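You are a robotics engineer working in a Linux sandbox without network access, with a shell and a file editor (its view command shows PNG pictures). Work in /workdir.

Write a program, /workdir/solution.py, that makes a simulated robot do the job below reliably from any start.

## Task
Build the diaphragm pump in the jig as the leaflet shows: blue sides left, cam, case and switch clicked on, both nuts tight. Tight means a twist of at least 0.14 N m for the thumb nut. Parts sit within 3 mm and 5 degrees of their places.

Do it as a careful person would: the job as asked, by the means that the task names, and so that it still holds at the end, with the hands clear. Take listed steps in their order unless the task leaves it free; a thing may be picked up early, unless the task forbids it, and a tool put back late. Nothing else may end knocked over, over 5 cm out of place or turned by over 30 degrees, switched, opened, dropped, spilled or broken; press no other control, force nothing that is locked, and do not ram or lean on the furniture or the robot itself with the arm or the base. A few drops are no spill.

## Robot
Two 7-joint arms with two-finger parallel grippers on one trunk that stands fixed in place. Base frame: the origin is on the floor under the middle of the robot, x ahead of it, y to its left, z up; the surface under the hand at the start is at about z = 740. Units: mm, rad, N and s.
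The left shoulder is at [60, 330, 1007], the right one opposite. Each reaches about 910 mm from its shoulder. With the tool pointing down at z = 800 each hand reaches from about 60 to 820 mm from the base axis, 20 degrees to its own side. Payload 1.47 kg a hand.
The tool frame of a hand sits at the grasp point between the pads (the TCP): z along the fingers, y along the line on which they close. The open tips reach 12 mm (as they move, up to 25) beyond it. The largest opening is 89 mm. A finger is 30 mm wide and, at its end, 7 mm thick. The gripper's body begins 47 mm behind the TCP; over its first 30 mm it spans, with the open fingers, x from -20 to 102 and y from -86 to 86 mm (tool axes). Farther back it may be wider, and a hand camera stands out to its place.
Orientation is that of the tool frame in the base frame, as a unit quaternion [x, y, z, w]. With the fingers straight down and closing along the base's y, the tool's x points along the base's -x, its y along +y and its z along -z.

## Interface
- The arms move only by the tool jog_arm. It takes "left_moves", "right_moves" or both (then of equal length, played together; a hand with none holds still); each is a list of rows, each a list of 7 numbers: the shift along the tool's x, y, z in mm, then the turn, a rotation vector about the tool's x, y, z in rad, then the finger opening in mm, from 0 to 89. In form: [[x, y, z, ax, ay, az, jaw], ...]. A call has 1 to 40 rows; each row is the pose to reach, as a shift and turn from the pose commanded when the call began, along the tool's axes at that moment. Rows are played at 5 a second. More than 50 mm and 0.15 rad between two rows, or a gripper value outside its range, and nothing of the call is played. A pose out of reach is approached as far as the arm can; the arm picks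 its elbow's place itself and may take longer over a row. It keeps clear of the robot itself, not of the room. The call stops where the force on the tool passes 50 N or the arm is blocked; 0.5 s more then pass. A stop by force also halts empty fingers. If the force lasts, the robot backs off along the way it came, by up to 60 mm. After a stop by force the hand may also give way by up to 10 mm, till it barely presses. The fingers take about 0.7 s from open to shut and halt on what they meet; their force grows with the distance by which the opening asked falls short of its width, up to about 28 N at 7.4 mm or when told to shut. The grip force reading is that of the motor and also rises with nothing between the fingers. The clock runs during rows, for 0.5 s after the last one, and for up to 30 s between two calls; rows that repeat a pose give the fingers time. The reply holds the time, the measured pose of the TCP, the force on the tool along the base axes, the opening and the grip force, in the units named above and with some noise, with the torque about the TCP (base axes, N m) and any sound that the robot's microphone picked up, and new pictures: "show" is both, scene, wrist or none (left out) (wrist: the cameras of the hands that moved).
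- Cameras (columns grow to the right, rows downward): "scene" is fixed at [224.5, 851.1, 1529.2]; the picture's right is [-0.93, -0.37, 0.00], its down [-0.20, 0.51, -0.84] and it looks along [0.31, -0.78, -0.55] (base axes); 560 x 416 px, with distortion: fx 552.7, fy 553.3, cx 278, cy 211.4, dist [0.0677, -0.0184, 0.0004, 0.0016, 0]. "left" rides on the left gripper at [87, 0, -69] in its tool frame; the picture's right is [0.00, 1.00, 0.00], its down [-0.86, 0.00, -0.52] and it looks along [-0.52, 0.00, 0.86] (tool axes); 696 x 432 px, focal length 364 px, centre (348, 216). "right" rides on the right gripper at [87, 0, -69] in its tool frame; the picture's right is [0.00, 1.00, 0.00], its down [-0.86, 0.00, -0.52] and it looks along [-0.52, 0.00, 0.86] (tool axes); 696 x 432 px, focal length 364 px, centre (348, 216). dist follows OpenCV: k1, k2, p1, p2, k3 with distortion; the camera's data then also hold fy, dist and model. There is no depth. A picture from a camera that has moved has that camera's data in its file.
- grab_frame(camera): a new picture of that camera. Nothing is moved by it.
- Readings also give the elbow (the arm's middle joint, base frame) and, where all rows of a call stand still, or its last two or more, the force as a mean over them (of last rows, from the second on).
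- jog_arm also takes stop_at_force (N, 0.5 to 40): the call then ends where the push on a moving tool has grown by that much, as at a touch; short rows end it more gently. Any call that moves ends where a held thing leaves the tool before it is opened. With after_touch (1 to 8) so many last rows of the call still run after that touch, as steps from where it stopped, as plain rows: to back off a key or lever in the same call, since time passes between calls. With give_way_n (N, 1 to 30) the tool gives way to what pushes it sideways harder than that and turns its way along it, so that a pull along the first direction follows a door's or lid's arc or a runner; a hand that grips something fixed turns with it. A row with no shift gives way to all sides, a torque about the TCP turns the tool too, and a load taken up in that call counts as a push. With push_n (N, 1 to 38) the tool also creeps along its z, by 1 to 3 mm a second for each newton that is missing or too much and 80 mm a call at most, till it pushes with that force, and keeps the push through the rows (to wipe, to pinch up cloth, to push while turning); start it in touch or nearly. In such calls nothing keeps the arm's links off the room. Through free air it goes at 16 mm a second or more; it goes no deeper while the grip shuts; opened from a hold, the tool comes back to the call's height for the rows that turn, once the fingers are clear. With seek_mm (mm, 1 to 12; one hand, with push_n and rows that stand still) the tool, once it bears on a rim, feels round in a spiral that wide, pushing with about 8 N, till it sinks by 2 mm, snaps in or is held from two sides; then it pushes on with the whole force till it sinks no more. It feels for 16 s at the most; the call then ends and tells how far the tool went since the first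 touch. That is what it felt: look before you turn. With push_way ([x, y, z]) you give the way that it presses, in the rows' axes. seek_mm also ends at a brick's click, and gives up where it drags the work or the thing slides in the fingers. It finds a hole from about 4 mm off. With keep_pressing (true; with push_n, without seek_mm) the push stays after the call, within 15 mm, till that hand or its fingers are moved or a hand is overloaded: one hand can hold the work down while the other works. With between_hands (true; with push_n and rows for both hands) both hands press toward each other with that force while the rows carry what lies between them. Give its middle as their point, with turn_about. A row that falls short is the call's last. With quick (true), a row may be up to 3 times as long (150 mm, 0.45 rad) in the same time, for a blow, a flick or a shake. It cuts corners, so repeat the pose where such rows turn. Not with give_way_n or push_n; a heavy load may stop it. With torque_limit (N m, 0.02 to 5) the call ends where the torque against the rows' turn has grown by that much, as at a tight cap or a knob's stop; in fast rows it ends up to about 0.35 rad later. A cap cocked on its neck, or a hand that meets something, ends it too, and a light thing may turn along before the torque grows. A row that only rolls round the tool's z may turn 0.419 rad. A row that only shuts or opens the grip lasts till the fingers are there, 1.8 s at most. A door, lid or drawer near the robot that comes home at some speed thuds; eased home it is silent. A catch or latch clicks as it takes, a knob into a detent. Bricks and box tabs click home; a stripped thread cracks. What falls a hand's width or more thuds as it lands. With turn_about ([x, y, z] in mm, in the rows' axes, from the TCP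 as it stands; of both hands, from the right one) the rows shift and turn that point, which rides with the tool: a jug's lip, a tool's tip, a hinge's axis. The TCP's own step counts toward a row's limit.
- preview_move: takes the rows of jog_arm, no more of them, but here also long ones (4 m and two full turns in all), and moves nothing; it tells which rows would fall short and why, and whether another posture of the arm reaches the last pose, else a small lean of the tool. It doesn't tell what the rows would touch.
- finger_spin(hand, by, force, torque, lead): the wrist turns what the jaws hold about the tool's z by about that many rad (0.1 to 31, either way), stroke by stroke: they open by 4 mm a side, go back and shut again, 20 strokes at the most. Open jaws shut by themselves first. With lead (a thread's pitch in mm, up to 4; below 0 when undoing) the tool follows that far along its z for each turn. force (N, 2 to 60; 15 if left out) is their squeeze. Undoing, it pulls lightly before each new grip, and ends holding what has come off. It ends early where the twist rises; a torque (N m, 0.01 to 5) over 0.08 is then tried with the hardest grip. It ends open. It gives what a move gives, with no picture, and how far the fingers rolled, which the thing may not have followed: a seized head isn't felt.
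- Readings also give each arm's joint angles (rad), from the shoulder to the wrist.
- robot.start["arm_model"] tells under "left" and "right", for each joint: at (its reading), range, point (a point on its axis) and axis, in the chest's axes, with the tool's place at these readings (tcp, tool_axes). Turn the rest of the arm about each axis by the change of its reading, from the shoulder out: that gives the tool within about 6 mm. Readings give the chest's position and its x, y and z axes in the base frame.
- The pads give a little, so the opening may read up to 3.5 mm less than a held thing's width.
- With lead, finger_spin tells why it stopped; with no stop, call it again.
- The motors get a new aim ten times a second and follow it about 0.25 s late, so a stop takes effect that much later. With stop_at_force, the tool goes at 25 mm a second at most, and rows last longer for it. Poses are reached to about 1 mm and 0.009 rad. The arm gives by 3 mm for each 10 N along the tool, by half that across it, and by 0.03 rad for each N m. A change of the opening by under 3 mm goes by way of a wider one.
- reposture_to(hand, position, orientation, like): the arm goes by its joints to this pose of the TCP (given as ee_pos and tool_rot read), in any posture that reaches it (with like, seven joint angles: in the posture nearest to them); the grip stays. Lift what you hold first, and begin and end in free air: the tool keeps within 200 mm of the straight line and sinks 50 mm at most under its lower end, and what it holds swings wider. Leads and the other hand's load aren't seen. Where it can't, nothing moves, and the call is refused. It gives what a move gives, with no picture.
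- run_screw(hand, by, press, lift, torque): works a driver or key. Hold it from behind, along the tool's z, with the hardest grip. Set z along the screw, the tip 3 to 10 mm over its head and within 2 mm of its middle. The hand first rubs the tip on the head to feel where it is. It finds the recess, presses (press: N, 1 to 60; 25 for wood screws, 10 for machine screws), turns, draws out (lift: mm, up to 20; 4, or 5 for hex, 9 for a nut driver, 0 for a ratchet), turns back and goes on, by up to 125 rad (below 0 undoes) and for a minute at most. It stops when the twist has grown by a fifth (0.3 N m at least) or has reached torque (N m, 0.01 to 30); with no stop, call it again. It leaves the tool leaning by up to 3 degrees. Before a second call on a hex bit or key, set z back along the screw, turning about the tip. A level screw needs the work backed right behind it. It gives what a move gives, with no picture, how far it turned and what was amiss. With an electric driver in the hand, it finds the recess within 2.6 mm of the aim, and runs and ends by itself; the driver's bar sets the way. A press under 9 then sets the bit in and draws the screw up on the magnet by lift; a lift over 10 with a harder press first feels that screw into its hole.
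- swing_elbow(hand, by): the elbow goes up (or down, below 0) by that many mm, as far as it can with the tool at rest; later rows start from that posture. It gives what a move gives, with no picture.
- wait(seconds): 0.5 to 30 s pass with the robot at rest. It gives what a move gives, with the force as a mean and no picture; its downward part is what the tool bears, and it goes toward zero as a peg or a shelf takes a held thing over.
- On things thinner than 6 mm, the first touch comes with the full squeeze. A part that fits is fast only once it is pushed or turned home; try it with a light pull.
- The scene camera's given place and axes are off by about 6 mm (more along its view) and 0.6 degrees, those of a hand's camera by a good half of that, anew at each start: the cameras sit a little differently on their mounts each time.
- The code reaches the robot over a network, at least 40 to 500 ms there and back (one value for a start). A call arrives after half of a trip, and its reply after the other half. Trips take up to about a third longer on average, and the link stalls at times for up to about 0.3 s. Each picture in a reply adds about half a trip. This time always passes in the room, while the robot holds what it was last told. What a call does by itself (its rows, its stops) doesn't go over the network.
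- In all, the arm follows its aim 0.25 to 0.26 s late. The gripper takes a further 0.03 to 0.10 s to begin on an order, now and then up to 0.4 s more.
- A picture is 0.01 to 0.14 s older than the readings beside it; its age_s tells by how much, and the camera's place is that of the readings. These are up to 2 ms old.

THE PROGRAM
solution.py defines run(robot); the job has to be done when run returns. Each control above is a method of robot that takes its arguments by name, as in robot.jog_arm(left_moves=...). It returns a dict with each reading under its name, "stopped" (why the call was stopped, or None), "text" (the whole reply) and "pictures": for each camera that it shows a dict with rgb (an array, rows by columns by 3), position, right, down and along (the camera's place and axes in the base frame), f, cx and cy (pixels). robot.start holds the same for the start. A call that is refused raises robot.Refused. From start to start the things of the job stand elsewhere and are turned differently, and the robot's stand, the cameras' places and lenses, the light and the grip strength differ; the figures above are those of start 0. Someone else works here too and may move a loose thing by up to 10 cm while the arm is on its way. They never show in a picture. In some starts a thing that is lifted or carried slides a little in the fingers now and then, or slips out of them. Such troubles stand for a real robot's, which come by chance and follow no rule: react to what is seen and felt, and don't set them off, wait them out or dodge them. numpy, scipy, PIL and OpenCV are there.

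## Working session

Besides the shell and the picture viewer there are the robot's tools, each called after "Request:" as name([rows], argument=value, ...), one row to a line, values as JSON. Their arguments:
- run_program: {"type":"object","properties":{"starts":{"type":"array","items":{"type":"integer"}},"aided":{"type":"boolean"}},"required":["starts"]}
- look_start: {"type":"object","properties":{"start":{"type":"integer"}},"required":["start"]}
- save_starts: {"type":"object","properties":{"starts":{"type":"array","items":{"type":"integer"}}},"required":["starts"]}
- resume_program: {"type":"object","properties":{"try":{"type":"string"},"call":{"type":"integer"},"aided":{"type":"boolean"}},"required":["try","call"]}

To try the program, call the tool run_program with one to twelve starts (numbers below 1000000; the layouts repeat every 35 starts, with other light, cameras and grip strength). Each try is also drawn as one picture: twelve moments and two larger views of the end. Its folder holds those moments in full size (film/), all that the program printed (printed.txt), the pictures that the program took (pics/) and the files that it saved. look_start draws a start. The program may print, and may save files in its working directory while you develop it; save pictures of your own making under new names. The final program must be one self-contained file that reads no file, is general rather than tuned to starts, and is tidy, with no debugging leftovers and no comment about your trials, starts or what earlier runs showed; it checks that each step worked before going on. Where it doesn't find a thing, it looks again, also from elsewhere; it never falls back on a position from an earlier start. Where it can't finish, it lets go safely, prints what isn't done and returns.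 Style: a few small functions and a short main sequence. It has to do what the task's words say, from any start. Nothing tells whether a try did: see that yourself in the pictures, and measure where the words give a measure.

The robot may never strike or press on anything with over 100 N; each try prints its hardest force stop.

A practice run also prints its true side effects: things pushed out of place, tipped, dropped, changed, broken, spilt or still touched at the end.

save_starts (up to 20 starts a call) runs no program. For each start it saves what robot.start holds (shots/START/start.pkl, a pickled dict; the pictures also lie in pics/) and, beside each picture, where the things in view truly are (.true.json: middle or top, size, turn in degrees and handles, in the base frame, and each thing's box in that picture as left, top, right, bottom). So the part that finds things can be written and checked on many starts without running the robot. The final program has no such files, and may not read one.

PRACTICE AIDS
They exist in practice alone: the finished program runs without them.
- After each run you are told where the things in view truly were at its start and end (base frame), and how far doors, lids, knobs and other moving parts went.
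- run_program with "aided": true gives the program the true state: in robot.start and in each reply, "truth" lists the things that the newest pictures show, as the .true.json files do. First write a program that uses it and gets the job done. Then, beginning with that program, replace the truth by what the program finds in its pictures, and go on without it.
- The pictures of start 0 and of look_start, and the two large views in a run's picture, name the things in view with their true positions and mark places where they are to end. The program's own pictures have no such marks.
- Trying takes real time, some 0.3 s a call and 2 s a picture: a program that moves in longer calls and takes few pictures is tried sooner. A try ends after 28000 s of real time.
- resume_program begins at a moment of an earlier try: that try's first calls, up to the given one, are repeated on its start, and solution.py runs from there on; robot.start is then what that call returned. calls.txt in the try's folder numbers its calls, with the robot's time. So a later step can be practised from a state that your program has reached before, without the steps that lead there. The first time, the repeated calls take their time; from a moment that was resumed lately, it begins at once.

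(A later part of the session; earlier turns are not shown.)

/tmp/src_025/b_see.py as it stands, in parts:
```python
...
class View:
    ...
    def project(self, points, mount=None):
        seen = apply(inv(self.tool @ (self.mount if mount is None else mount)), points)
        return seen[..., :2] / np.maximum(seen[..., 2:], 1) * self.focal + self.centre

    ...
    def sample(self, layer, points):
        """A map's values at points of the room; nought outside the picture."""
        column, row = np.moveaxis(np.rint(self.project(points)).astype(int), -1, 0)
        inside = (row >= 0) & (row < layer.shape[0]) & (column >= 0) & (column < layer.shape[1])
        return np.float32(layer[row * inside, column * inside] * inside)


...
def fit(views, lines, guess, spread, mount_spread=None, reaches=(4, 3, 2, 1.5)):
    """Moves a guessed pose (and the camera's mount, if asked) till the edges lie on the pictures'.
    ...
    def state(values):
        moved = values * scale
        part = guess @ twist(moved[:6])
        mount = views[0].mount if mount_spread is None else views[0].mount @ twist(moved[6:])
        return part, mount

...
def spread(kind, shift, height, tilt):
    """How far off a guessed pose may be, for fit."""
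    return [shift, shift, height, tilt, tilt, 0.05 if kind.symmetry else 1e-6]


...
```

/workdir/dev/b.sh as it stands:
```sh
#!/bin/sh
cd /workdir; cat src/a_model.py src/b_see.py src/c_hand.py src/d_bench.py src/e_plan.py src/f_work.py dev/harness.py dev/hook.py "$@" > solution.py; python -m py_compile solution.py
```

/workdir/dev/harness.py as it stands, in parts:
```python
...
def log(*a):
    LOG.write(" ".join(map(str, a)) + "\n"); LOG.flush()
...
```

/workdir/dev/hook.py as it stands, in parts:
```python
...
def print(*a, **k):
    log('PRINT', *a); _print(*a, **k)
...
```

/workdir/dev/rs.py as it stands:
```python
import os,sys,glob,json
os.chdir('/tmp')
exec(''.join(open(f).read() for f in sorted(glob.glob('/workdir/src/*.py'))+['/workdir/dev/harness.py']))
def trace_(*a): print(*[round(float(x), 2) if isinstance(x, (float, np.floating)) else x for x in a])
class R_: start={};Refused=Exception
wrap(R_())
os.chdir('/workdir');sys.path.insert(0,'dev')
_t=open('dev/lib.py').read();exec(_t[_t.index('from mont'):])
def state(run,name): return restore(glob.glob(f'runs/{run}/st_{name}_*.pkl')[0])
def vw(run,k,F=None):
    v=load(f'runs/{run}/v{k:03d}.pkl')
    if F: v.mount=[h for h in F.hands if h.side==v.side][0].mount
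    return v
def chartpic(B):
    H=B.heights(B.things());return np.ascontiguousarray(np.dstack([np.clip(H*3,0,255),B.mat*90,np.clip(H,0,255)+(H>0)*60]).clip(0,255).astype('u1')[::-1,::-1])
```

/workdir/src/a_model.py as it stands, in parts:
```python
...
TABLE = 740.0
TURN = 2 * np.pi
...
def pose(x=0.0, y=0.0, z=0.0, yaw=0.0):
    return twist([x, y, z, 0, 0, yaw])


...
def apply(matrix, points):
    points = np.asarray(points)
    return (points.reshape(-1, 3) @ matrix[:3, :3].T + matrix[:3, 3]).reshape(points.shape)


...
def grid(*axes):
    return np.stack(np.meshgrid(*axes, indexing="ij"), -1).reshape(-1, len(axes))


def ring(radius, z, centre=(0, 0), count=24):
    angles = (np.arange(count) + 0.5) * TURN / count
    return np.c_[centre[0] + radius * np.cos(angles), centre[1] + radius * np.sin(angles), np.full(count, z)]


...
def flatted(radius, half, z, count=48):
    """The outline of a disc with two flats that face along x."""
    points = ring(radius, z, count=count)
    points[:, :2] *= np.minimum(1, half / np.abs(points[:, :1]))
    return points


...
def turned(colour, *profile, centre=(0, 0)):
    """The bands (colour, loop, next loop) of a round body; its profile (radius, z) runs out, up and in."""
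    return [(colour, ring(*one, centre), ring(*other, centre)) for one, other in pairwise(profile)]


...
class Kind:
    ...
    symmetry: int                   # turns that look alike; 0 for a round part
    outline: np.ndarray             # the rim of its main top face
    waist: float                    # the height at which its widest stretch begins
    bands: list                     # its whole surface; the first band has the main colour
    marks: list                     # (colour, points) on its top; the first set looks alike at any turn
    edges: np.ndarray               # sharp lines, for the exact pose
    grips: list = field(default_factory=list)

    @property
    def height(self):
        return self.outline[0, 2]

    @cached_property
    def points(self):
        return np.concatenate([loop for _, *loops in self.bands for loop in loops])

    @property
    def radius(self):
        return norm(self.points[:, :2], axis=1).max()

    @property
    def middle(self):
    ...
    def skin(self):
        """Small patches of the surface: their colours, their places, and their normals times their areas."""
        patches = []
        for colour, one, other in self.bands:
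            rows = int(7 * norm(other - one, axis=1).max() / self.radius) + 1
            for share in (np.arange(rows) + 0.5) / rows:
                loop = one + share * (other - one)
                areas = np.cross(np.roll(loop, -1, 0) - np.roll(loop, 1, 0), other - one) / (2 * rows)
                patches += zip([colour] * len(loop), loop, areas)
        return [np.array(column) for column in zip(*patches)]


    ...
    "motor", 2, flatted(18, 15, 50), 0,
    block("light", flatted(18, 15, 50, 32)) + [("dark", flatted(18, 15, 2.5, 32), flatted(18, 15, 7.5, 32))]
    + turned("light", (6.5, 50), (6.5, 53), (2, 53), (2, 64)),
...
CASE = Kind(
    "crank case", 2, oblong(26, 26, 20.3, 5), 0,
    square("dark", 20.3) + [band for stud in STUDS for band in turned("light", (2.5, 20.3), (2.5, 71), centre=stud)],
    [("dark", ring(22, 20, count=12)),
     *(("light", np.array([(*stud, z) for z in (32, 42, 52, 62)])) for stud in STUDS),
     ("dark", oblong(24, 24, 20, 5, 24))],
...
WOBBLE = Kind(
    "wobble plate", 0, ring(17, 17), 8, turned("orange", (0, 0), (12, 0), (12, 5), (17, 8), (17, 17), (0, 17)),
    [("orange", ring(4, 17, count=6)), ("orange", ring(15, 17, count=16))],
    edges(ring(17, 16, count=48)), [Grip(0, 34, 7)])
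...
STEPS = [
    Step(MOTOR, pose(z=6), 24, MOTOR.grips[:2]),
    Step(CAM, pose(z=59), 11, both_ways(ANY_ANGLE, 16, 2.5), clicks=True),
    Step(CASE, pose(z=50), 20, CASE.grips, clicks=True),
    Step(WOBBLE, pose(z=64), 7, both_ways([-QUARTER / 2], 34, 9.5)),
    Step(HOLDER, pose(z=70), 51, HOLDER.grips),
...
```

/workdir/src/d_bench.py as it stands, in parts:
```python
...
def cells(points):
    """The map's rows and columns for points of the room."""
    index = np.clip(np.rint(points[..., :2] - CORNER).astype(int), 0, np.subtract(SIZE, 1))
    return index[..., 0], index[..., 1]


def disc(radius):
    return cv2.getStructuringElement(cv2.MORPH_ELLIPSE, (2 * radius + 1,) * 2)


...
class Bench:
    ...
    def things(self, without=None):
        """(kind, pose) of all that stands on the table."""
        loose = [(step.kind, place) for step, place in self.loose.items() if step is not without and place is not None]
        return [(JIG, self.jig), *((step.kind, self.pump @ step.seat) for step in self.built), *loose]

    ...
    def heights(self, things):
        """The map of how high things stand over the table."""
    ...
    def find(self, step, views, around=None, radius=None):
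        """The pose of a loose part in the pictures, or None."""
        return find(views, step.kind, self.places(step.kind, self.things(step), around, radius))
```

View /workdir/view/a.png

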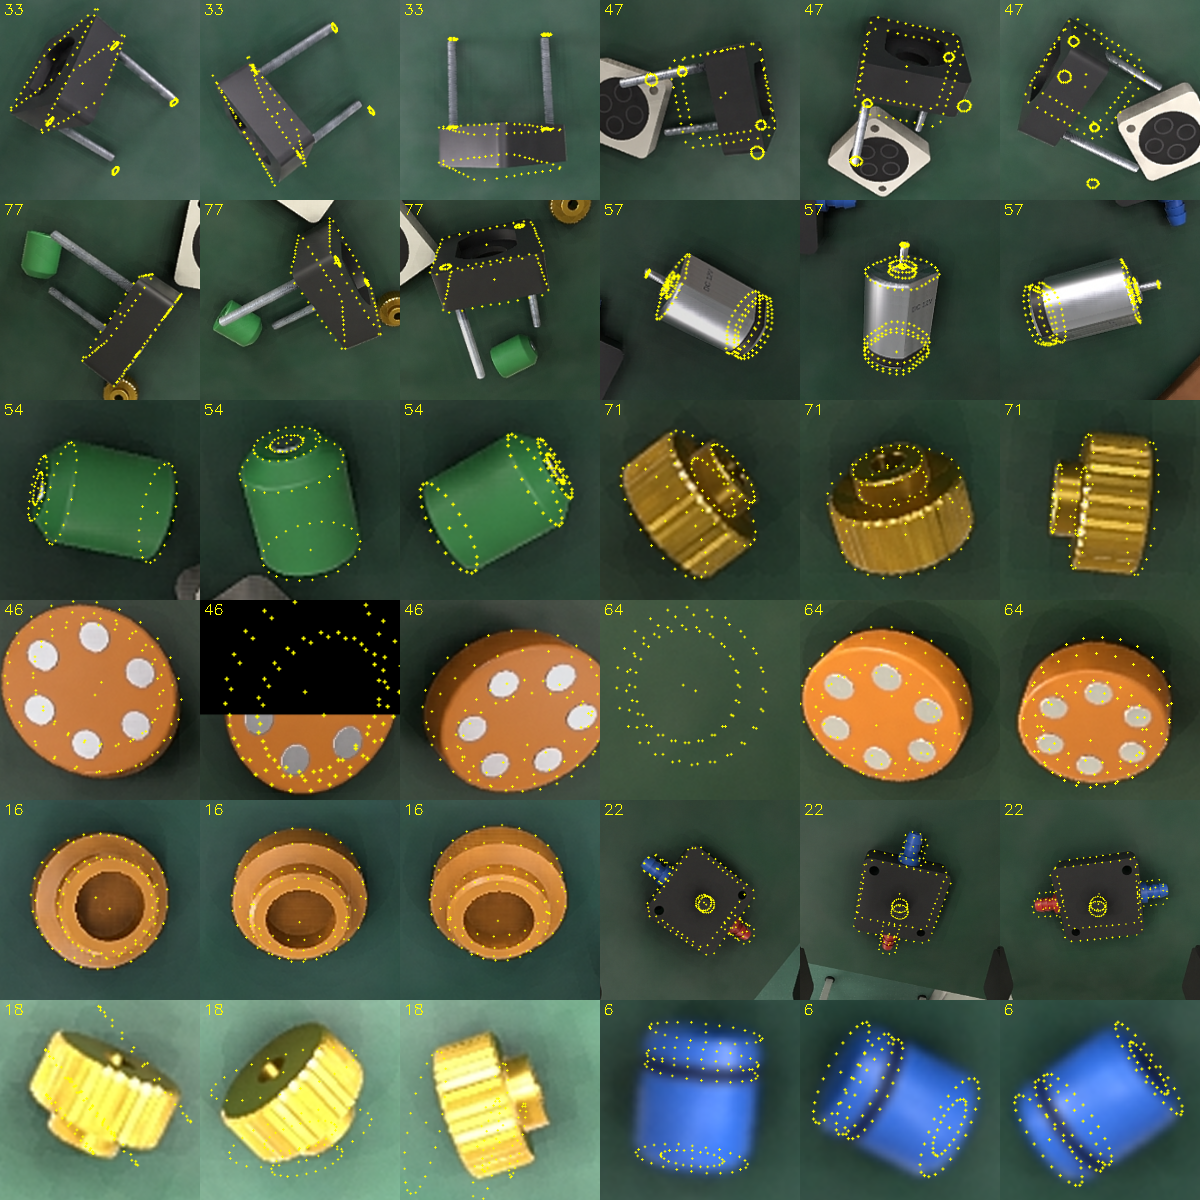

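```bash
cd /workdir && export OMP_NUM_THREADS=1 OPENBLAS_NUM_THREADS=1; python - <<'E'
p='src/a_model.py';s=open(p).read()
s=s.replace('''turned("orange", (0, 0), (12, 0), (12, 5), (17, 8), (17, 17), (0, 17)),''','''
    turned("orange", (0, 0), (12, 0), (12, 5), (17, 8), (17, 17), (0, 17)) + turned("light", (13, 17), (9, 17)),''').replace("ring(17, 17), 8, \n","ring(17, 17), 8,\n")
s=s.replace("patches += zip([colour] * len(loop), loop, areas)","patches += zip([colour] * len(loop), loop, areas * (1 if colour == self.colour else 3))")
s=s.replace('''    @cached_property
    def points(self):''','''    @property
    def colour(self):
        return self.bands[0][0]

    @cached_property
    def points(self):''')
s=s.replace('"""Small patches of the surface: their colours, their places, and their normals times their areas."""','"""Patches of the surface: their colours, places, and normals times areas. Markings count threefold."""')
s=s.replace('[("dark", flatted(18, 15, 2.5, 32)','[("black", flatted(18, 15, 2.5, 32)')
open(p,'w').write(s)
E
cat > dev/est.py <<'E'
ER=int(os.environ.get('ER',1))
def evidence(view, things):
    """For each colour, a map that is 1 where no known thing explains it and -1 on the bare mat."""
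    bright = np.log(view.rgb.max(2) + np.float32(8))
    shares = {colour: np.float32(share) for colour, share in view.colours.items()}
    mat = cv2.dilate(shares["mat"], disc(ER))
    shares["orange"] += shares["brass"]
    shares["brass"] += shares["light"] / 2
    shares["black"] = np.clip(cv2.morphologyEx(bright, cv2.MORPH_BLACKHAT, disc(14)) / 0.7, 0, 1) * view.clear
    for kind, place in things:
        for colour, *loops in kind.bands:
            cv2.fillConvexPoly(shares[colour], cv2.convexHull(np.int32(view.project(apply(place, np.concatenate(loops))))), 0)
    return {colour: share * (1 - mat) - mat for colour, share in shares.items()}

def cover(views, maps, kind, turns, shifts):
    colours, points, areas = kind.skin
    points = (points @ turns.transpose(0, 2, 1)) + shifts[:, None]
    areas = areas @ turns.transpose(0, 2, 1)
    score, total = 0, 0
    for view, gains in zip(views, maps):
        sight = view.eye - shifts
        seen = np.maximum(0, areas @ (sight / norm(sight, axis=1, keepdims=True))[..., None])[..., 0]
        for colour in set(colours):
            mine = colours == colour
            gain = (seen[:, mine] * view.sample(gains[colour], points[:, mine])).sum(1)
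            score += gain
            if colour == kind.colour: total += np.c_[gain, seen[:, mine].sum(1)]
    return score, total[:, 0] / total[:, 1]

def attitude(views, maps, kind, heights, around, G=0.0):
    random = np.random.default_rng(0)
    def rated(turns, middles):
        turns = turns.as_matrix()
        shifts = np.c_[middles, np.zeros(len(middles))] - turns @ kind.middle
        points = kind.points[::2] @ turns.transpose(0, 2, 1) + shifts[:, None]
        shifts[:, 2] += (TABLE + heights[cells(points)] - points[..., 2]).max(1)
        score, share = cover(views, maps, kind, turns, shifts)
        return score - G * len(views) * kind.radius * (shifts + turns @ kind.middle)[:, 2], share, turns, shifts
    def climb(turns, middles, schedule):
        for size, brood, count in schedule:
            parents, wide = np.repeat(np.arange(len(turns)), brood), np.tile(np.arange(brood) > 0, len(turns))[:, None] * size
            turns = Rotation.from_rotvec(random.normal(0, wide * (0.4, 0.4, 1))) * turns[parents]
            middles = middles[parents] + random.normal(0, wide * kind.radius * (0.8, 0.8))
            rating = rated(turns, middles)
            keep = rating[0].reshape(-1, brood).argmax(1) + np.arange(0, len(parents), brood)
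            keep = keep[np.argsort(-rating[0][keep])[:count]]
            turns, middles = turns[keep], middles[keep]
        return turns, middles, [x[keep] for x in rating]
    turns = Rotation.from_euler("ZYZ", grid(np.arange(24) / 24, (0, 1 / 4, 1 / 3, 1 / 2), np.arange(4) / 8) * TURN)
    turns, middles, _ = climb(turns, np.tile(around[:2], (len(turns), 1)), [(0.3, 4, 200), (.25, 5, 100), (.2, 6, 50), (.15, 8, 20), (.1, 12, 4)])
    flips = Rotation.from_euler("YZ", grid((0, 1 / 2), np.arange(4) / 4) * TURN)
    turns = Rotation.concatenate([turn * flips for turn in turns])
    turns, middles, (score, share, matrices, shifts) = climb(turns, np.repeat(middles, 8, 0), [(s, 10, 32) for s in np.geomspace(.15, .02, 9)])
    out = []
    for k in range(len(score)):
        place = pose(*shifts[k]); place[:3, :3] = matrices[k]; out.append((score[k], share[k], place))
    return out
E
cat > /tmp/a.py <<'E'
exec(open('/workdir/dev/drops.py').read());exec(open('/workdir/dev/est.py').read())
def tl(P): return np.degrees(np.arccos(np.clip(P[2,2],-1,1)))
G=float(sys.argv[2]);res={};skip={17,19,18,46,64,32,1,55,58,70,8,25,56,39,41,49,61,2,27,43,63}
for i,r in enumerate(D):
    if i%2!=int(sys.argv[1]) or i in skip: continue
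    F=state(r['run'],f"drop{r['step']}");B=F.bench;st=STEPS[r['step']];k=st.kind
    V=[vw(r['run'],j) for j in r['views'][1:]];T=B.things(st);t=time.time()
    M=[evidence(v,T) for v in V];H=cv2.erode(B.heights(T),disc(2))
    c=np.array(r['last']['centre']);c0=c+np.random.default_rng(i).normal(0,3,3)
    if k is CASE:
        g=c+grid(np.arange(-40,41,2),np.arange(-40,41,2),[0]);g[:,2]=760
        c0=g[sum(v.sample(cv2.blur(m['dark'],(41,41)),g) for v,m in zip(V,M)).argmax()]
    o=attitude(V,M,k,H,c0,G)
    s,q,P=o[0];alt=[(a,p) for a,_,p in o if p[:3,2]@P[:3,2]<.7][:1]
    pts=apply(P,k.points);ctr=apply(P,(0,0,k.points[:,2].max()/2));res[i]=P
    print(f"{k.name[:10]:10s} {i:2d} true {r['last']['tilt']:3d} est {tl(P):3.0f} d",(ctr-c).round(0),f"q {q:.2f}",*[f"{tl(p):.0f}:{(s-a)/(3*k.radius**2):.2f}" for a,p in alt],f"az {np.degrees(np.arctan2(P[1,2],P[0,2]))-r['last']['yaw']:.0f}",flush=True)
pickle.dump(res,open(f'/tmp/res{sys.argv[1]}.pkl','wb'))
E
time (python /tmp/a.py 0 0.3 > /tmp/o0 & python /tmp/a.py 1 0.3 > /tmp/o1; wait); sort /tmp/o0 /tmp/o1
```

```text
blue inlet  6 true  90 est  91 d [ 0. -0. -0.] q 0.89 93:0.98 az 269
blue inlet 23 true  90 est  93 d [-0.  0.  0.] q 0.86 91:1.10 az -88
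blue inlet 38 true   0 est   2 d [ 0. -0.  0.] q 0.80 176:2.53 az -260
blue inlet 52 true  90 est  93 d [-0.  0.  0.] q 0.80 86:1.77 az -268
blue inlet 66 true  90 est  90 d [-0.  0.  0.] q 0.86 93:1.42 az -92
blue inlet 76 true   0 est   2 d [ 0. -1.  0.] q 0.65 174:2.51 az 320
cam        13 true 180 est   7 d [ 0. -0.  0.] q 0.77 172:0.02 az 32
cam        35 true  90 est  83 d [-1. -0.  1.] q 0.82 94:0.01 az 87
cam        48 true 180 est 173 d [1. 1. 0.] q 0.81 7:0.01 az 137
cam        78 true   0 est   3 d [0. 1. 1.] q 0.82 177:0.02 az -222
crank case  4 true  95 est  95 d [0. 0. 1.] q 0.70 89:1.19 az 181
crank case 14 true   0 est   0 d [1. 0. 1.] q 0.61 172:2.55 az 238
crank case 30 true  95 est  95 d [ 1. -1.  1.] q 0.67 7:1.06 az 1
crank case 33 true 123 est   6 d [21. -9. 17.] q 0.15 165:1.41 az -74
crank case 47 true  95 est   2 d [-10.  -5.  13.] q 0.23 163:1.40 az -131
crank case 62 true   0 est   0 d [ 0. -0.  1.] q 0.64 177:2.86 az 185
crank case 77 true  95 est  94 d [ 1. -0.  1.] q 0.83 1:0.93 az -1
diaphragm  31 true   0 est   1 d [1. 0. 1.] q 0.54 180:2.85 az 19
diaphragm  40 true 159 est  10 d [ 2.  1. -6.] q 0.90 166:0.26 az -257
motor       3 true  90 est  90 d [-0.  1. -0.] q 0.39 90:1.99 az -90
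motor      12 true  90 est  90 d [-0. -0.  0.] q 0.26 90:0.86 az 268
motor      26 true  90 est  91 d [1. 1. 0.] q 0.51 91:1.84 az -247
motor      57 true  90 est  90 d [ 1. -1. -2.] q 0.40 90:0.30 az 89
motor      60 true  90 est  90 d [-1. -1.  3.] q 0.50 90:1.36 az 270
motor      74 true  90 est  90 d [ 2. -0. -0.] q 0.52 90:1.04 az -180
pressure s  7 true   0 est   3 d [-0.  0.  1.] q 0.81 176:0.76 az 349
pressure s 24 true  90 est  91 d [ 0.  0. -0.] q 0.81 89:0.13 az -269
pressure s 37 true  90 est  90 d [-0. -1. -0.] q 0.82 90:0.42 az 271
pressure s 45 true  90 est  88 d [0. 0. 0.] q 0.83 90:0.17 az 88
pressure s 54 true  90 est  90 d [ 1. -1. -0.] q 0.81 92:0.34 az 89
pressure s 65 true   0 est   1 d [0. 0. 1.] q 0.80 178:1.11 az 266
pressure s 68 true  90 est  90 d [-0. -3. -0.] q 0.77 90:0.05 az 91
pump head  22 true   0 est   3 d [-0. -1.  2.] q 0.82 173:0.46 az 17
pump head  75 true   0 est   2 d [-0. -0.  2.] q 0.84 176:0.40 az 230
red outlet 10 true  90 est  91 d [-0.  0.  0.] q 0.96 90:1.37 az 89
red outlet 11 true  90 est  90 d [1. 0. 0.] q 0.73 90:1.22 az 269
red outlet 21 true  90 est  90 d [-0. -1.  0.] q 0.94 90:1.49 az -89
red outlet 42 true  90 est  90 d [-0. -0. -0.] q 0.92 96:1.42 az -89
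red outlet 50 true  90 est  88 d [-0.  0.  0.] q 0.91 95:1.32 az -90
red outlet 73 true   0 est   2 d [ 0. -1.  0.] q 0.90 175:2.43 az 263
thumb nut   0 true   0 est 165 d [2. 1. 2.] q 0.85 4:0.05 az -249
thumb nut   9 true 180 est 178 d [ 0. -0.  0.] q 0.83 1:0.36 az 325
thumb nut  15 true  90 est  94 d [-0.  0.  0.] q 0.79 89:0.40 az 91
thumb nut  20 true 180 est 180 d [-0.  1.  0.] q 0.79 1:0.42 az -235
thumb nut  28 true   0 est 167 d [2. 1. 2.] q 0.83 3:0.10 az -175
thumb nut  34 true   0 est 162 d [2. 1. 3.] q 0.84 24:0.07 az -295
thumb nut  36 true 180 est 180 d [ 0. -1.  0.] q 0.80 1:0.48 az -98
thumb nut  51 true   0 est 167 d [0. 0. 2.] q 0.81 16:0.23 az 143
thumb nut  59 true 180 est 178 d [ 1. -0.  0.] q 0.80 1:0.46 az 110
thumb nut  69 true 180 est 177 d [ 1. -1.  0.] q 0.79 2:0.38 az -122
thumb nut  71 true  90 est  89 d [ 1. -0. -0.] q 0.93 87:0.08 az -90
valve plat 44 true  19 est  15 d [ 1.  1. -1.] q 0.64 167:0.73 az 279
valve plat 67 true  30 est  23 d [ 1. -3. -4.] q 0.68 151:0.62 az -91
valve plat 72 true   0 est   3 d [ 1. -0.  1.] q 0.64 180:0.74 az -6
wobble pla  5 true   0 est   2 d [-0.  0.  1.] q 0.86 168:1.24 az 160
wobble pla 16 true 180 est 179 d [ 0. -1.  1.] q 0.99 0:0.97 az 217
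wobble pla 29 true   0 est   0 d [0. 1. 1.] q 0.86 166:1.20 az 303
wobble pla 53 true 180 est 179 d [ 0. -0.  1.] q 1.00 1:0.64 az 235
wobble pla 79 true   0 est   2 d [-1.  0.  1.] q 0.86 168:1.21 az -98
real	3m32.699s
user	5m22.592s
sys	1m0.222s
```

```bash
cd /workdir && export OMP_NUM_THREADS=1 OPENBLAS_NUM_THREADS=1; cat > dev/est.py <<'E'
def evidence(view, kind, things):
    """For each colour of a part, a map of where it shows and no known thing explains it. Bare mat counts against."""
    shares = {colour: np.float32(share) for colour, share in view.colours.items()}
    bright = np.log(view.rgb.max(2) + np.float32(8))
    shares["black"] = np.clip(cv2.morphologyEx(bright, cv2.MORPH_BLACKHAT, disc(14)) / 0.7, 0, 1) * view.clear
    shares["orange"] += shares["brass"]
    shares["brass"] += shares["light"] / 2
    mat = cv2.dilate(shares["mat"], disc(ER))
    for other, place in things:
        for colour, *loops in other.bands:
            cv2.fillConvexPoly(shares[colour], cv2.convexHull(np.int32(view.project(apply(place, np.concatenate(loops))))), 0)
    return {colour: shares[colour] * (1 - mat) - mat * (colour == kind.colour) for colour, *_ in kind.bands}
ER=int(os.environ.get('ER',1))
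def cover(views, maps, kind, turns, shifts):
    colours, points, areas = kind.skin
    points = (points @ turns.transpose(0, 2, 1)) + shifts[:, None]
    areas = areas @ turns.transpose(0, 2, 1)
    score, total = 0, 0
    for view, gains in zip(views, maps):
        sight = view.eye - shifts
        seen = np.maximum(0, areas @ (sight / norm(sight, axis=1, keepdims=True))[..., None])[..., 0]
        for colour in gains:
            mine = colours == colour
            gain = (seen[:, mine] * view.sample(gains[colour], points[:, mine])).sum(1)
            score += gain
            if colour == kind.colour: total += np.c_[gain, seen[:, mine].sum(1)]
    return score, total[:, 0] / total[:, 1]

def attitude(views, maps, kind, foot, G=0.0):
    random = np.random.default_rng(0)
    def rated(turns, middles):
        turns = turns.as_matrix()
        shifts = np.c_[middles - (turns @ kind.middle)[:, :2], foot[2] - (turns[:, 2] @ kind.points.T).min(1)]
        score, share = cover(views, maps, kind, turns, shifts)
        askew = np.abs(turns[:, 2, 2]) * norm(turns[:, :2, 2], axis=1)
        return score - G * len(views) * kind.radius ** 2 * askew, share, turns, shifts
    def climb(turns, middles, schedule):
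        for size, brood, count in schedule:
            parents, wide = np.repeat(np.arange(len(turns)), brood), np.tile(np.arange(brood) > 0, len(turns))[:, None] * size
            turns = Rotation.from_rotvec(random.normal(0, wide * (0.15, 0.15, 1))) * turns[parents] * Rotation.from_rotvec(random.normal(0, wide * (0,0,.5)))
            middles = middles[parents] + random.normal(0, wide * kind.radius * (0.8, 0.8))
            rating = rated(turns, middles)
            keep = rating[0].reshape(-1, brood).argmax(1) + np.arange(0, len(parents), brood)
            keep = keep[np.argsort(-rating[0][keep])[:count]]
            turns, middles = turns[keep], middles[keep]
        return turns, middles, [x[keep] for x in rating]
    turns = Rotation.from_euler("ZYZ", grid(np.arange(24) / 24, (0, 1/18, 1 / 4, 1 / 3, 1 / 2), np.arange(4 if kind.symmetry else 1) / 8) * TURN)
    turns, middles, _ = climb(turns, np.tile(foot[:2], (len(turns), 1)), [(0.3, 4, 160), (.25, 6, 80), (.2, 8, 40), (.15, 10, 20), (.1, 12, 4)])
    flips = Rotation.from_euler("YZ", grid((0, 1 / 2), np.arange(4) / 4) * TURN)
    turns = Rotation.concatenate([turn * flips for turn in turns])
    turns, middles, (score, share, matrices, shifts) = climb(turns, np.repeat(middles, 8, 0), [(s, 10, 32) for s in np.geomspace(.15, .02, 9)])
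    out = []
    for k in range(len(score)):
        place = pose(*shifts[k]); place[:3, :3] = matrices[k]; out.append((score[k], share[k], place))
    return out
E
sed -i 's/M=\[evidence(v,T) for v in V\];H=.*/M=[evidence(v,k,T) for v in V]/; s/o=attitude(V,M,k,H,c0,G)/o=attitude(V,M,k,np.r_[c0[:2],TABLE],G)/; s/skip={17,19,18,/skip={17,19,6,23,38,52,10,11,21,42,14,62,5,72,/' /tmp/a.py
time (python /tmp/a.py 0 1 > /tmp/o0 & python /tmp/a.py 1 1 > /tmp/o1; wait); sort /tmp/o0 /tmp/o1
```

```text
blue inlet 66 true  90 est  89 d [-0.  0.  0.] q 0.87 93:1.43 az -92
blue inlet 76 true   0 est   0 d [-0. -1.  0.] q 0.63 176:2.68 az -25
cam        13 true 180 est   0 d [-0.  0. -0.] q 0.73 179:0.07 az 60
cam        35 true  90 est  90 d [-1. -0.  1.] q 0.79 90:0.06 az 270
cam        48 true 180 est   4 d [0. 1. 0.] q 0.79 177:0.01 az 0
cam        78 true   0 est   0 d [0. 1. 1.] q 0.80 179:0.00 az -222
crank case  4 true  95 est  94 d [0. 1. 1.] q 0.70 90:0.43 az 182
crank case 30 true  95 est  95 d [ 1. -1.  1.] q 0.68 84:0.56 az 1
crank case 33 true 123 est 120 d [-2. -1.  1.] q 0.69 61:0.39 az 240
crank case 47 true  95 est  92 d [1. 1. 2.] q 0.70 90:0.24 az -1
crank case 77 true  95 est  91 d [ 2. -1.  2.] q 0.83 90:0.42 az 0
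diaphragm  31 true   0 est   0 d [0. 1. 0.] q 0.55 180:2.86 az 73
diaphragm  40 true 159 est   1 d [  3.   1. -11.] q 0.88 180:0.17 az -201
motor       3 true  90 est  90 d [-0. -0.  0.] q 0.39 91:1.76 az -90
motor      12 true  90 est  90 d [-0. -1.  0.] q 0.29 90:0.87 az 270
motor      26 true  90 est  88 d [-0.  0.  1.] q 0.49 91:1.38 az -247
motor      57 true  90 est  90 d [ 2. -1. -3.] q 0.41 89:0.29 az 89
motor      60 true  90 est  90 d [-0. -1.  0.] q 0.43 90:1.19 az 268
motor      74 true  90 est  90 d [ 1. -0.  0.] q 0.47 89:1.00 az -181
pressure s  7 true   0 est   1 d [ 0. -0.  1.] q 0.79 180:0.93 az 21
pressure s 24 true  90 est  91 d [0. 0. 0.] q 0.80 89:0.20 az -270
pressure s 37 true  90 est  90 d [-1. -1. -0.] q 0.82 90:0.31 az 271
pressure s 45 true  90 est  89 d [ 0. -0.  0.] q 0.83 90:0.16 az 86
pressure s 54 true  90 est  90 d [ 1. -1. -0.] q 0.81 90:0.01 az 90
pressure s 65 true   0 est   1 d [0. 0. 1.] q 0.80 179:1.23 az -51
pressure s 68 true  90 est  90 d [-0. -1. -0.] q 0.81 90:0.13 az 272
pump head  22 true   0 est   0 d [ 0. -1.  1.] q 0.85 180:0.42 az 29
pump head  75 true   0 est   1 d [0. 0. 1.] q 0.86 180:0.29 az -74
red outlet 50 true  90 est  90 d [-0.  0.  0.] q 0.90 91:1.37 az -90
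red outlet 73 true   0 est   3 d [ 0. -0.  0.] q 0.92 176:2.50 az 319
thumb nut   0 true   0 est   1 d [0. 0. 0.] q 0.86 179:0.12 az -27
thumb nut   9 true 180 est 179 d [ 0. -0.  0.] q 0.83 1:0.22 az 237
thumb nut  15 true  90 est  92 d [0. 0. 0.] q 0.77 90:0.36 az 93
thumb nut  18 true  90 est  93 d [-0.  0.  0.] q -0.08 89:0.16 az 93
thumb nut  20 true 180 est 180 d [-0.  1.  0.] q 0.79 0:0.30 az -18
thumb nut  28 true   0 est   0 d [-0. -0.  0.] q 0.83 179:0.09 az -66
thumb nut  34 true   0 est   0 d [ 0. -0.  0.] q 0.82 177:0.07 az -201
thumb nut  36 true 180 est 180 d [ 0. -1.  0.] q 0.81 0:0.44 az -33
thumb nut  51 true   0 est 178 d [ 1. -0.  0.] q 0.76 1:0.08 az 157
thumb nut  59 true 180 est 179 d [ 1. -0.  0.] q 0.80 0:0.36 az -113
thumb nut  69 true 180 est 180 d [ 1. -1.  0.] q 0.80 0:0.30 az 141
thumb nut  71 true  90 est  91 d [ 0. -0. -0.] q 0.92 90:0.07 az -90
valve plat 44 true  19 est   2 d [ 2.  2. -7.] q 0.59 180:0.53 az 175
valve plat 67 true  30 est   0 d [  3.  -4. -14.] q 0.64 179:0.41 az 78
wobble pla 16 true 180 est 180 d [ 0. -1.  1.] q 0.99 0:0.81 az 216
wobble pla 29 true   0 est   0 d [0. 0. 1.] q 0.86 179:1.45 az 303
wobble pla 53 true 180 est 180 d [ 0. -0.  1.] q 1.00 0:0.49 az 183
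wobble pla 79 true   0 est   0 d [-0.  0.  1.] q 0.86 179:1.48 az -58
real	2m47.837s
user	4m10.518s
sys	1m12.062s
```

```bash
cd /workdir && export OMP_NUM_THREADS=1 OPENBLAS_NUM_THREADS=1; grep -h "TRAVEL FAILED" runs/026*/log.txt | cut -c1-700; cat > /tmp/c.py <<'E'
exec(open('/workdir/dev/drops.py').read())
out={}
for i,r in enumerate(D):
    k=r['kind'];V=[vw(r['run'],j) for j in r['views'][1:]];c=np.array(r['last']['centre'])
    g=c[:2]+grid(np.arange(-15,16,1.5),np.arange(-15,16,1.5))
    P=find(V,k,g);met=-1
    if P is not None: met=fit(V,k.edges,P,spread(k,1.5,.1,.001))[2]
    out.setdefault(k.name,[]).append((r['last']['tilt'],round(float(met),2)))
for k,v in out.items(): print(k,sorted(v))
E
python /tmp/c.py; grep -h '] inspect' runs/025*/log.txt | tr -d '[]' | python -c "
import sys,numpy as np
a=np.array([[float(x) for x in l.split()[2:]] for l in sys.stdin]);print(len(a));print(np.sort(np.hypot(a[:,0],a[:,1]))[-5:],np.sort(a[:,2])[[0,1,2,-3,-2,-1]],np.sort(np.linalg.norm(a[:,3:6],axis=1))[-5:],np.sort(a[:,6])[:6])"
```

```text
TRAVEL FAILED left goal [540.04 125.   895.66] roll 1.4095509539969973 tilt 0.4193655627355841 at [750.   81.8 895.6] 2.714314681856376 0.3155762041939907 joints [-0.195, 1.606, 1.555, 0.929, -1.632, 1.241, 0.136] -> [-0.326, 1.429, 1.66, 1.141, -1.564, 1.405, 0.047] [352.7, 371.5, 1053.6] | left joints allow a turn about the tool's z of: [2.967, -2.967] heard: thud stopped in row 10 (left hand): the held thing left the tool; the commanded pose is now the measured one
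TRAVEL FAILED right goal [380.04 185.   883.15] roll 2.9301313857978597 tilt 0.8356330967241165 at [ 735.1 -262.6  884. ] 1.5461771587722049 0.01199539465300702 joints [-0.49, 1.6, 1.641, 1.056, -1.634, 1.62, -1.141] -> [-0.456, 1.438, 1.745, 0.986, -1.553, 1.778, -1.15] [341.8, -409.3, 1056.3] | right joints allow a turn about the tool's z of: [4.189, -1.745] stopped in row 8 (right hand): the held thing left the tool; the commanded pose is now the measured one
TRAVEL FAILED right goal [380.03 -14.85 898.47] roll 2.4281338765090017 tilt 0.8330871261780214 at [630.3 -24.6 897.7] 0.6662081601599902 0.30850116052458404 joints [-0.143, 1.635, 1.669, 1.059, -1.768, 1.508, -2.466] -> [-0.45, 1.545, 1.82, 1.637, -1.714, 1.571, -1.772] [345.8, -408.1, 1029.7] | right joints allow a turn about the tool's z of: [4.887, -1.222] heard: thud stopped in row 15 (right hand): the held thing left the tool; the commanded pose is now the measured one
TRAVEL FAILED left goal [380.03 245.15 872.34] roll 2.8289636940958927 tilt 1.154097167057483 at [387.6 239.3 874.3] 2.771898807189961 1.1078651700500335 joints [-0.735, 1.365, 1.457, 1.946, -1.417, 1.393, -0.922] -> [-2.478, 0.641, 2.525, 3.082, -3.012, 0.497, 1.932] [-33.4, 442.1, 1266.8] | left hand out of reach, approached as far as the arm can: row 1 (row 1: the arm would meet the robot's body; short by 11.0 mm and 0.07 rad) left joints allow a turn about the tool's z of: [5.236, 0.0]
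TRAVEL FAILED left goal [339.88 132.1  964.73] roll 2.678646812065875 tilt 0.39999999999999997 at [377.6 166.3 889.9] 2.8236621864600107 0.7695855592214206 joints [-2.461, 0.393, 3.021, 3.163, 0.243, -0.412, -0.616] -> [-2.496, 0.456, 3.081, 3.161, 0.286, -0.347, -0.635] [-2.5, 381.6, 1293.1] | left hand out of reach, approached as far as the arm can: row 1 (row 1: joint 3, 4 at its end (1 is at the shoulder); short by 8.0 mm and 0.035 rad) left joints allow a turn about the tool's z of: [2.443, 0.0]
TRAVEL FAILED left goal [763.19  81.16 867.89] roll 0.7248065927904644 tilt 0.3000000000000001 at [521.1 134.6 883.7] 2.017800162418213 0.552472745124743 joints [-2.496, 0.456, 3.081, 3.161, 0.286, -0.347, -0.635] -> [-0.679, 0.963, 1.6, 2.187, 1.552, -1.009, -3.058] [278.8, 437.8, 1176.3] | left hand out of reach, approached as far as the arm can: row 1 (row 1: joint 7 at its end (1 is at the shoulder); short by 10.0 mm and 0.052 rad) left joints allow a turn about the tool's z of: [0.0, -6.109]
TRAVEL FAILED left goal [613.58 176.62 864.97] roll 1.2733235457997183 tilt 0.0 at [606.2 181.9 879.6] 1.2545555659188365 0.012805913391904561 joints [1.134, 0.553, -1.726, 2.068, -2.557, -1.234, -0.335] -> [0.4, 1.251, -0.878, 0.449, -2.318, -1.58, 1.049] [343.6, 254.3, 1066.4] | left hand out of reach, approached as far as the arm can: row 1 (row 1: the arm is stretched; short by 8.0 mm and 0.0 rad) left joints allow a turn about the tool's z of: [4.014, -2.094]
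TRAVEL FAILED left goal [553.94 -40.2  842.26] roll 1.4285434746317054 tilt 0.0 at [573.5  75.5 875.1] 1.3469173510583663 0.03688414138964812 joints [0.456, 1.236, -1.058, 0.539, -2.169, -1.6, 0.981] -> [0.635, 1.321, -1.267, 0.463, -1.944, -1.627, 1.08] [322.8, 197.6, 1064.9] | left hand out of reach, approached as far as the arm can: row 3 (row 3: joint 6 at its end (1 is at the shoulder); short by 10.0 mm and 0.017 rad) left joints allow a turn about the tool's z of: [4.189, -1.92]
TRAVEL FAILED left goal [725.5   77.99 844.06] roll 3.025398901850185 tilt 1.4901161193847656e-08 at [581.3  80.2 886.7] 1.5227093097290854 0.0693706465826441 joints [0.668, 1.293, -1.286, 0.532, -1.944, -1.634, 1.045] -> [0.585, 1.323, -1.321, 0.379, -1.878, -1.644, 1.29] [329.8, 213.4, 1066.4] | left hand out of reach, approached as far as the arm can: row 1 (row 1: joint 6 at its end (1 is at the shoulder); short by 6.0 mm and 0.052 rad) left joints allow a turn about the tool's z of: [4.363, -1.92]
TRAVEL FAILED left goal [642.08 248.77 841.61] roll 1.69194821026097 tilt 2.1073424255447017e-08 at [620.9 205.8 864.9] 1.6385589219085546 0.03720403567619528 joints [0.627, 1.293, -1.33, 0.469, -1.89, -1.646, 1.241] -> [0.433, 1.353, -1.389, 0.541, -1.826, -1.632, 1.321] [342.5, 255.7, 1060.6] | left hand out of reach, approached as far as the arm can: row 2 (row 2: joint 6 at its end (1 is at the shoulder); short by 9.0 mm and 0.017 rad) left joints allow a turn about the tool's z of: [4.363, -1.745]
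TRAVEL FAILED right goal [ 319.59 -241.93  812.62] roll 2.6535696299140725 tilt 0.45000000000000007 at [ 319.2 -240.8  908.8] 2.6589515846091927 0.45066846848478076 joints [-1.407, 1.587, 2.384, 2.834, -1.159, 1.649, 0.497] -> [-2.489, 1.192, 2.67, 3.128, -0.668, 0.785, -0.103] [-127.2, -503.4, 1158.1] | right hand out of reach, approached as far as the arm can: row 1 (row 1: the arm would meet the robot's body; short by 9.0 mm and 0.0 rad) right joints allow a turn about the tool's z of: [3.491, 0.0]
TRAVEL FAILED left goal [760.75  27.67 842.57] roll 0.21090770008020332 tilt 0.3000000000000001 at [608.   89.  841.6] 0.2520822363692595 0.12818403897328426 joints [-2.22, -0.667, 2.452, 1.791, -2.663, -0.969, -0.124] -> [-2.592, -1.3, 2.316, 0.428, -2.367, -1.415, 0.079] [331.0, 212.5, 1051.8] | left hand out of reach, approached as far as the arm can: row 1 (row 1: the arm is stretched; short by 9.0 mm and 0.0 rad) left joints allow a turn about the tool's z of: [3.142, -3.142]
TRAVEL FAILED left goal [ 519.97 -184.98  898.1 ] roll 1.0680538923376774 tilt 0.35338853205543785 at [535.1 -64.6 895.6] 1.2589792203199157 0.23578846164083261 joints [-2.377, -1.285, 2.063, 1.025, -2.08, -1.321, 1.056] -> [-2.283, -1.325, 1.641, 0.449, -1.651, -1.543, 0.981] [285.7, 149.8, 1073.8] | left hand out of reach, approached as far as the arm can: row 2 (row 2: the arm is stretched; short by 11.0 mm and 0.035 rad) left joints allow a turn about the tool's z of: [4.014, -2.094]
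thumb nut [(0, 0.46), (0, 0.52), (0, 0.56), (0, 0.67), (90, 0.25), (90, 0.31), (90, 0.31), (180, 0.12), (180, 0.17), (180, 0.25), (180, 0.26), (180, 0.3)]
diaphragm holder [(0, 0.39), (0, 0.58), (0, 0.66), (0, 0.73), (0, 0.78), (159, -1.0)]
cam [(0, 0.36), (0, 0.67), (0, 0.68), (0, 0.7), (0, 0.78), (90, 0.22), (180, 0.83), (180, 0.84)]
motor [(90, -1.0), (90, -1.0), (90, -1.0), (90, -1.0), (90, -1.0), (90, 0.15)]
crank case [(0, 0.66), (0, 0.72), (95, -1.0), (95, -1.0), (95, -1.0), (95, -1.0), (123, -1.0)]
wobble plate [(0, -1.0), (0, 0.39), (0, 0.59), (0, 0.67), (0, 0.82), (180, 0.19), (180, 0.24)]
blue inlet valve [(0, -1.0), (0, 0.74), (0, 0.81), (90, -1.0), (90, -1.0), (90, -1.0), (90, -1.0)]
pressure switch [(0, -1.0), (0, 0.69), (0, 0.9), (90, -1.0), (90, -1.0), (90, -1.0), (90, -1.0), (90, -1.0)]
valve plate [(0, 0.64), (0, 0.68), (0, 0.77), (0, 0.77), (19, -1.0), (30, -1.0)]
red outlet valve [(0, 0.67), (90, -1.0), (90, -1.0), (90, -1.0), (90, -1.0), (90, -1.0), (90, -1.0)]
pump head [(0, 0.38), (0, 0.5), (0, 0.67), (0, 0.69), (0, 0.75), (0, 0.81)]
111
[1.38956828 1.44069428 1.53212271 1.69026625 1.72284648] [-1.88 -1.72 -1.47  0.87  0.99  1.26] [3.34200539 3.91414103 4.06625134 4.36327858 4.61777002] [0.32 0.34 0.37 0.43 0.44 0.46]
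```

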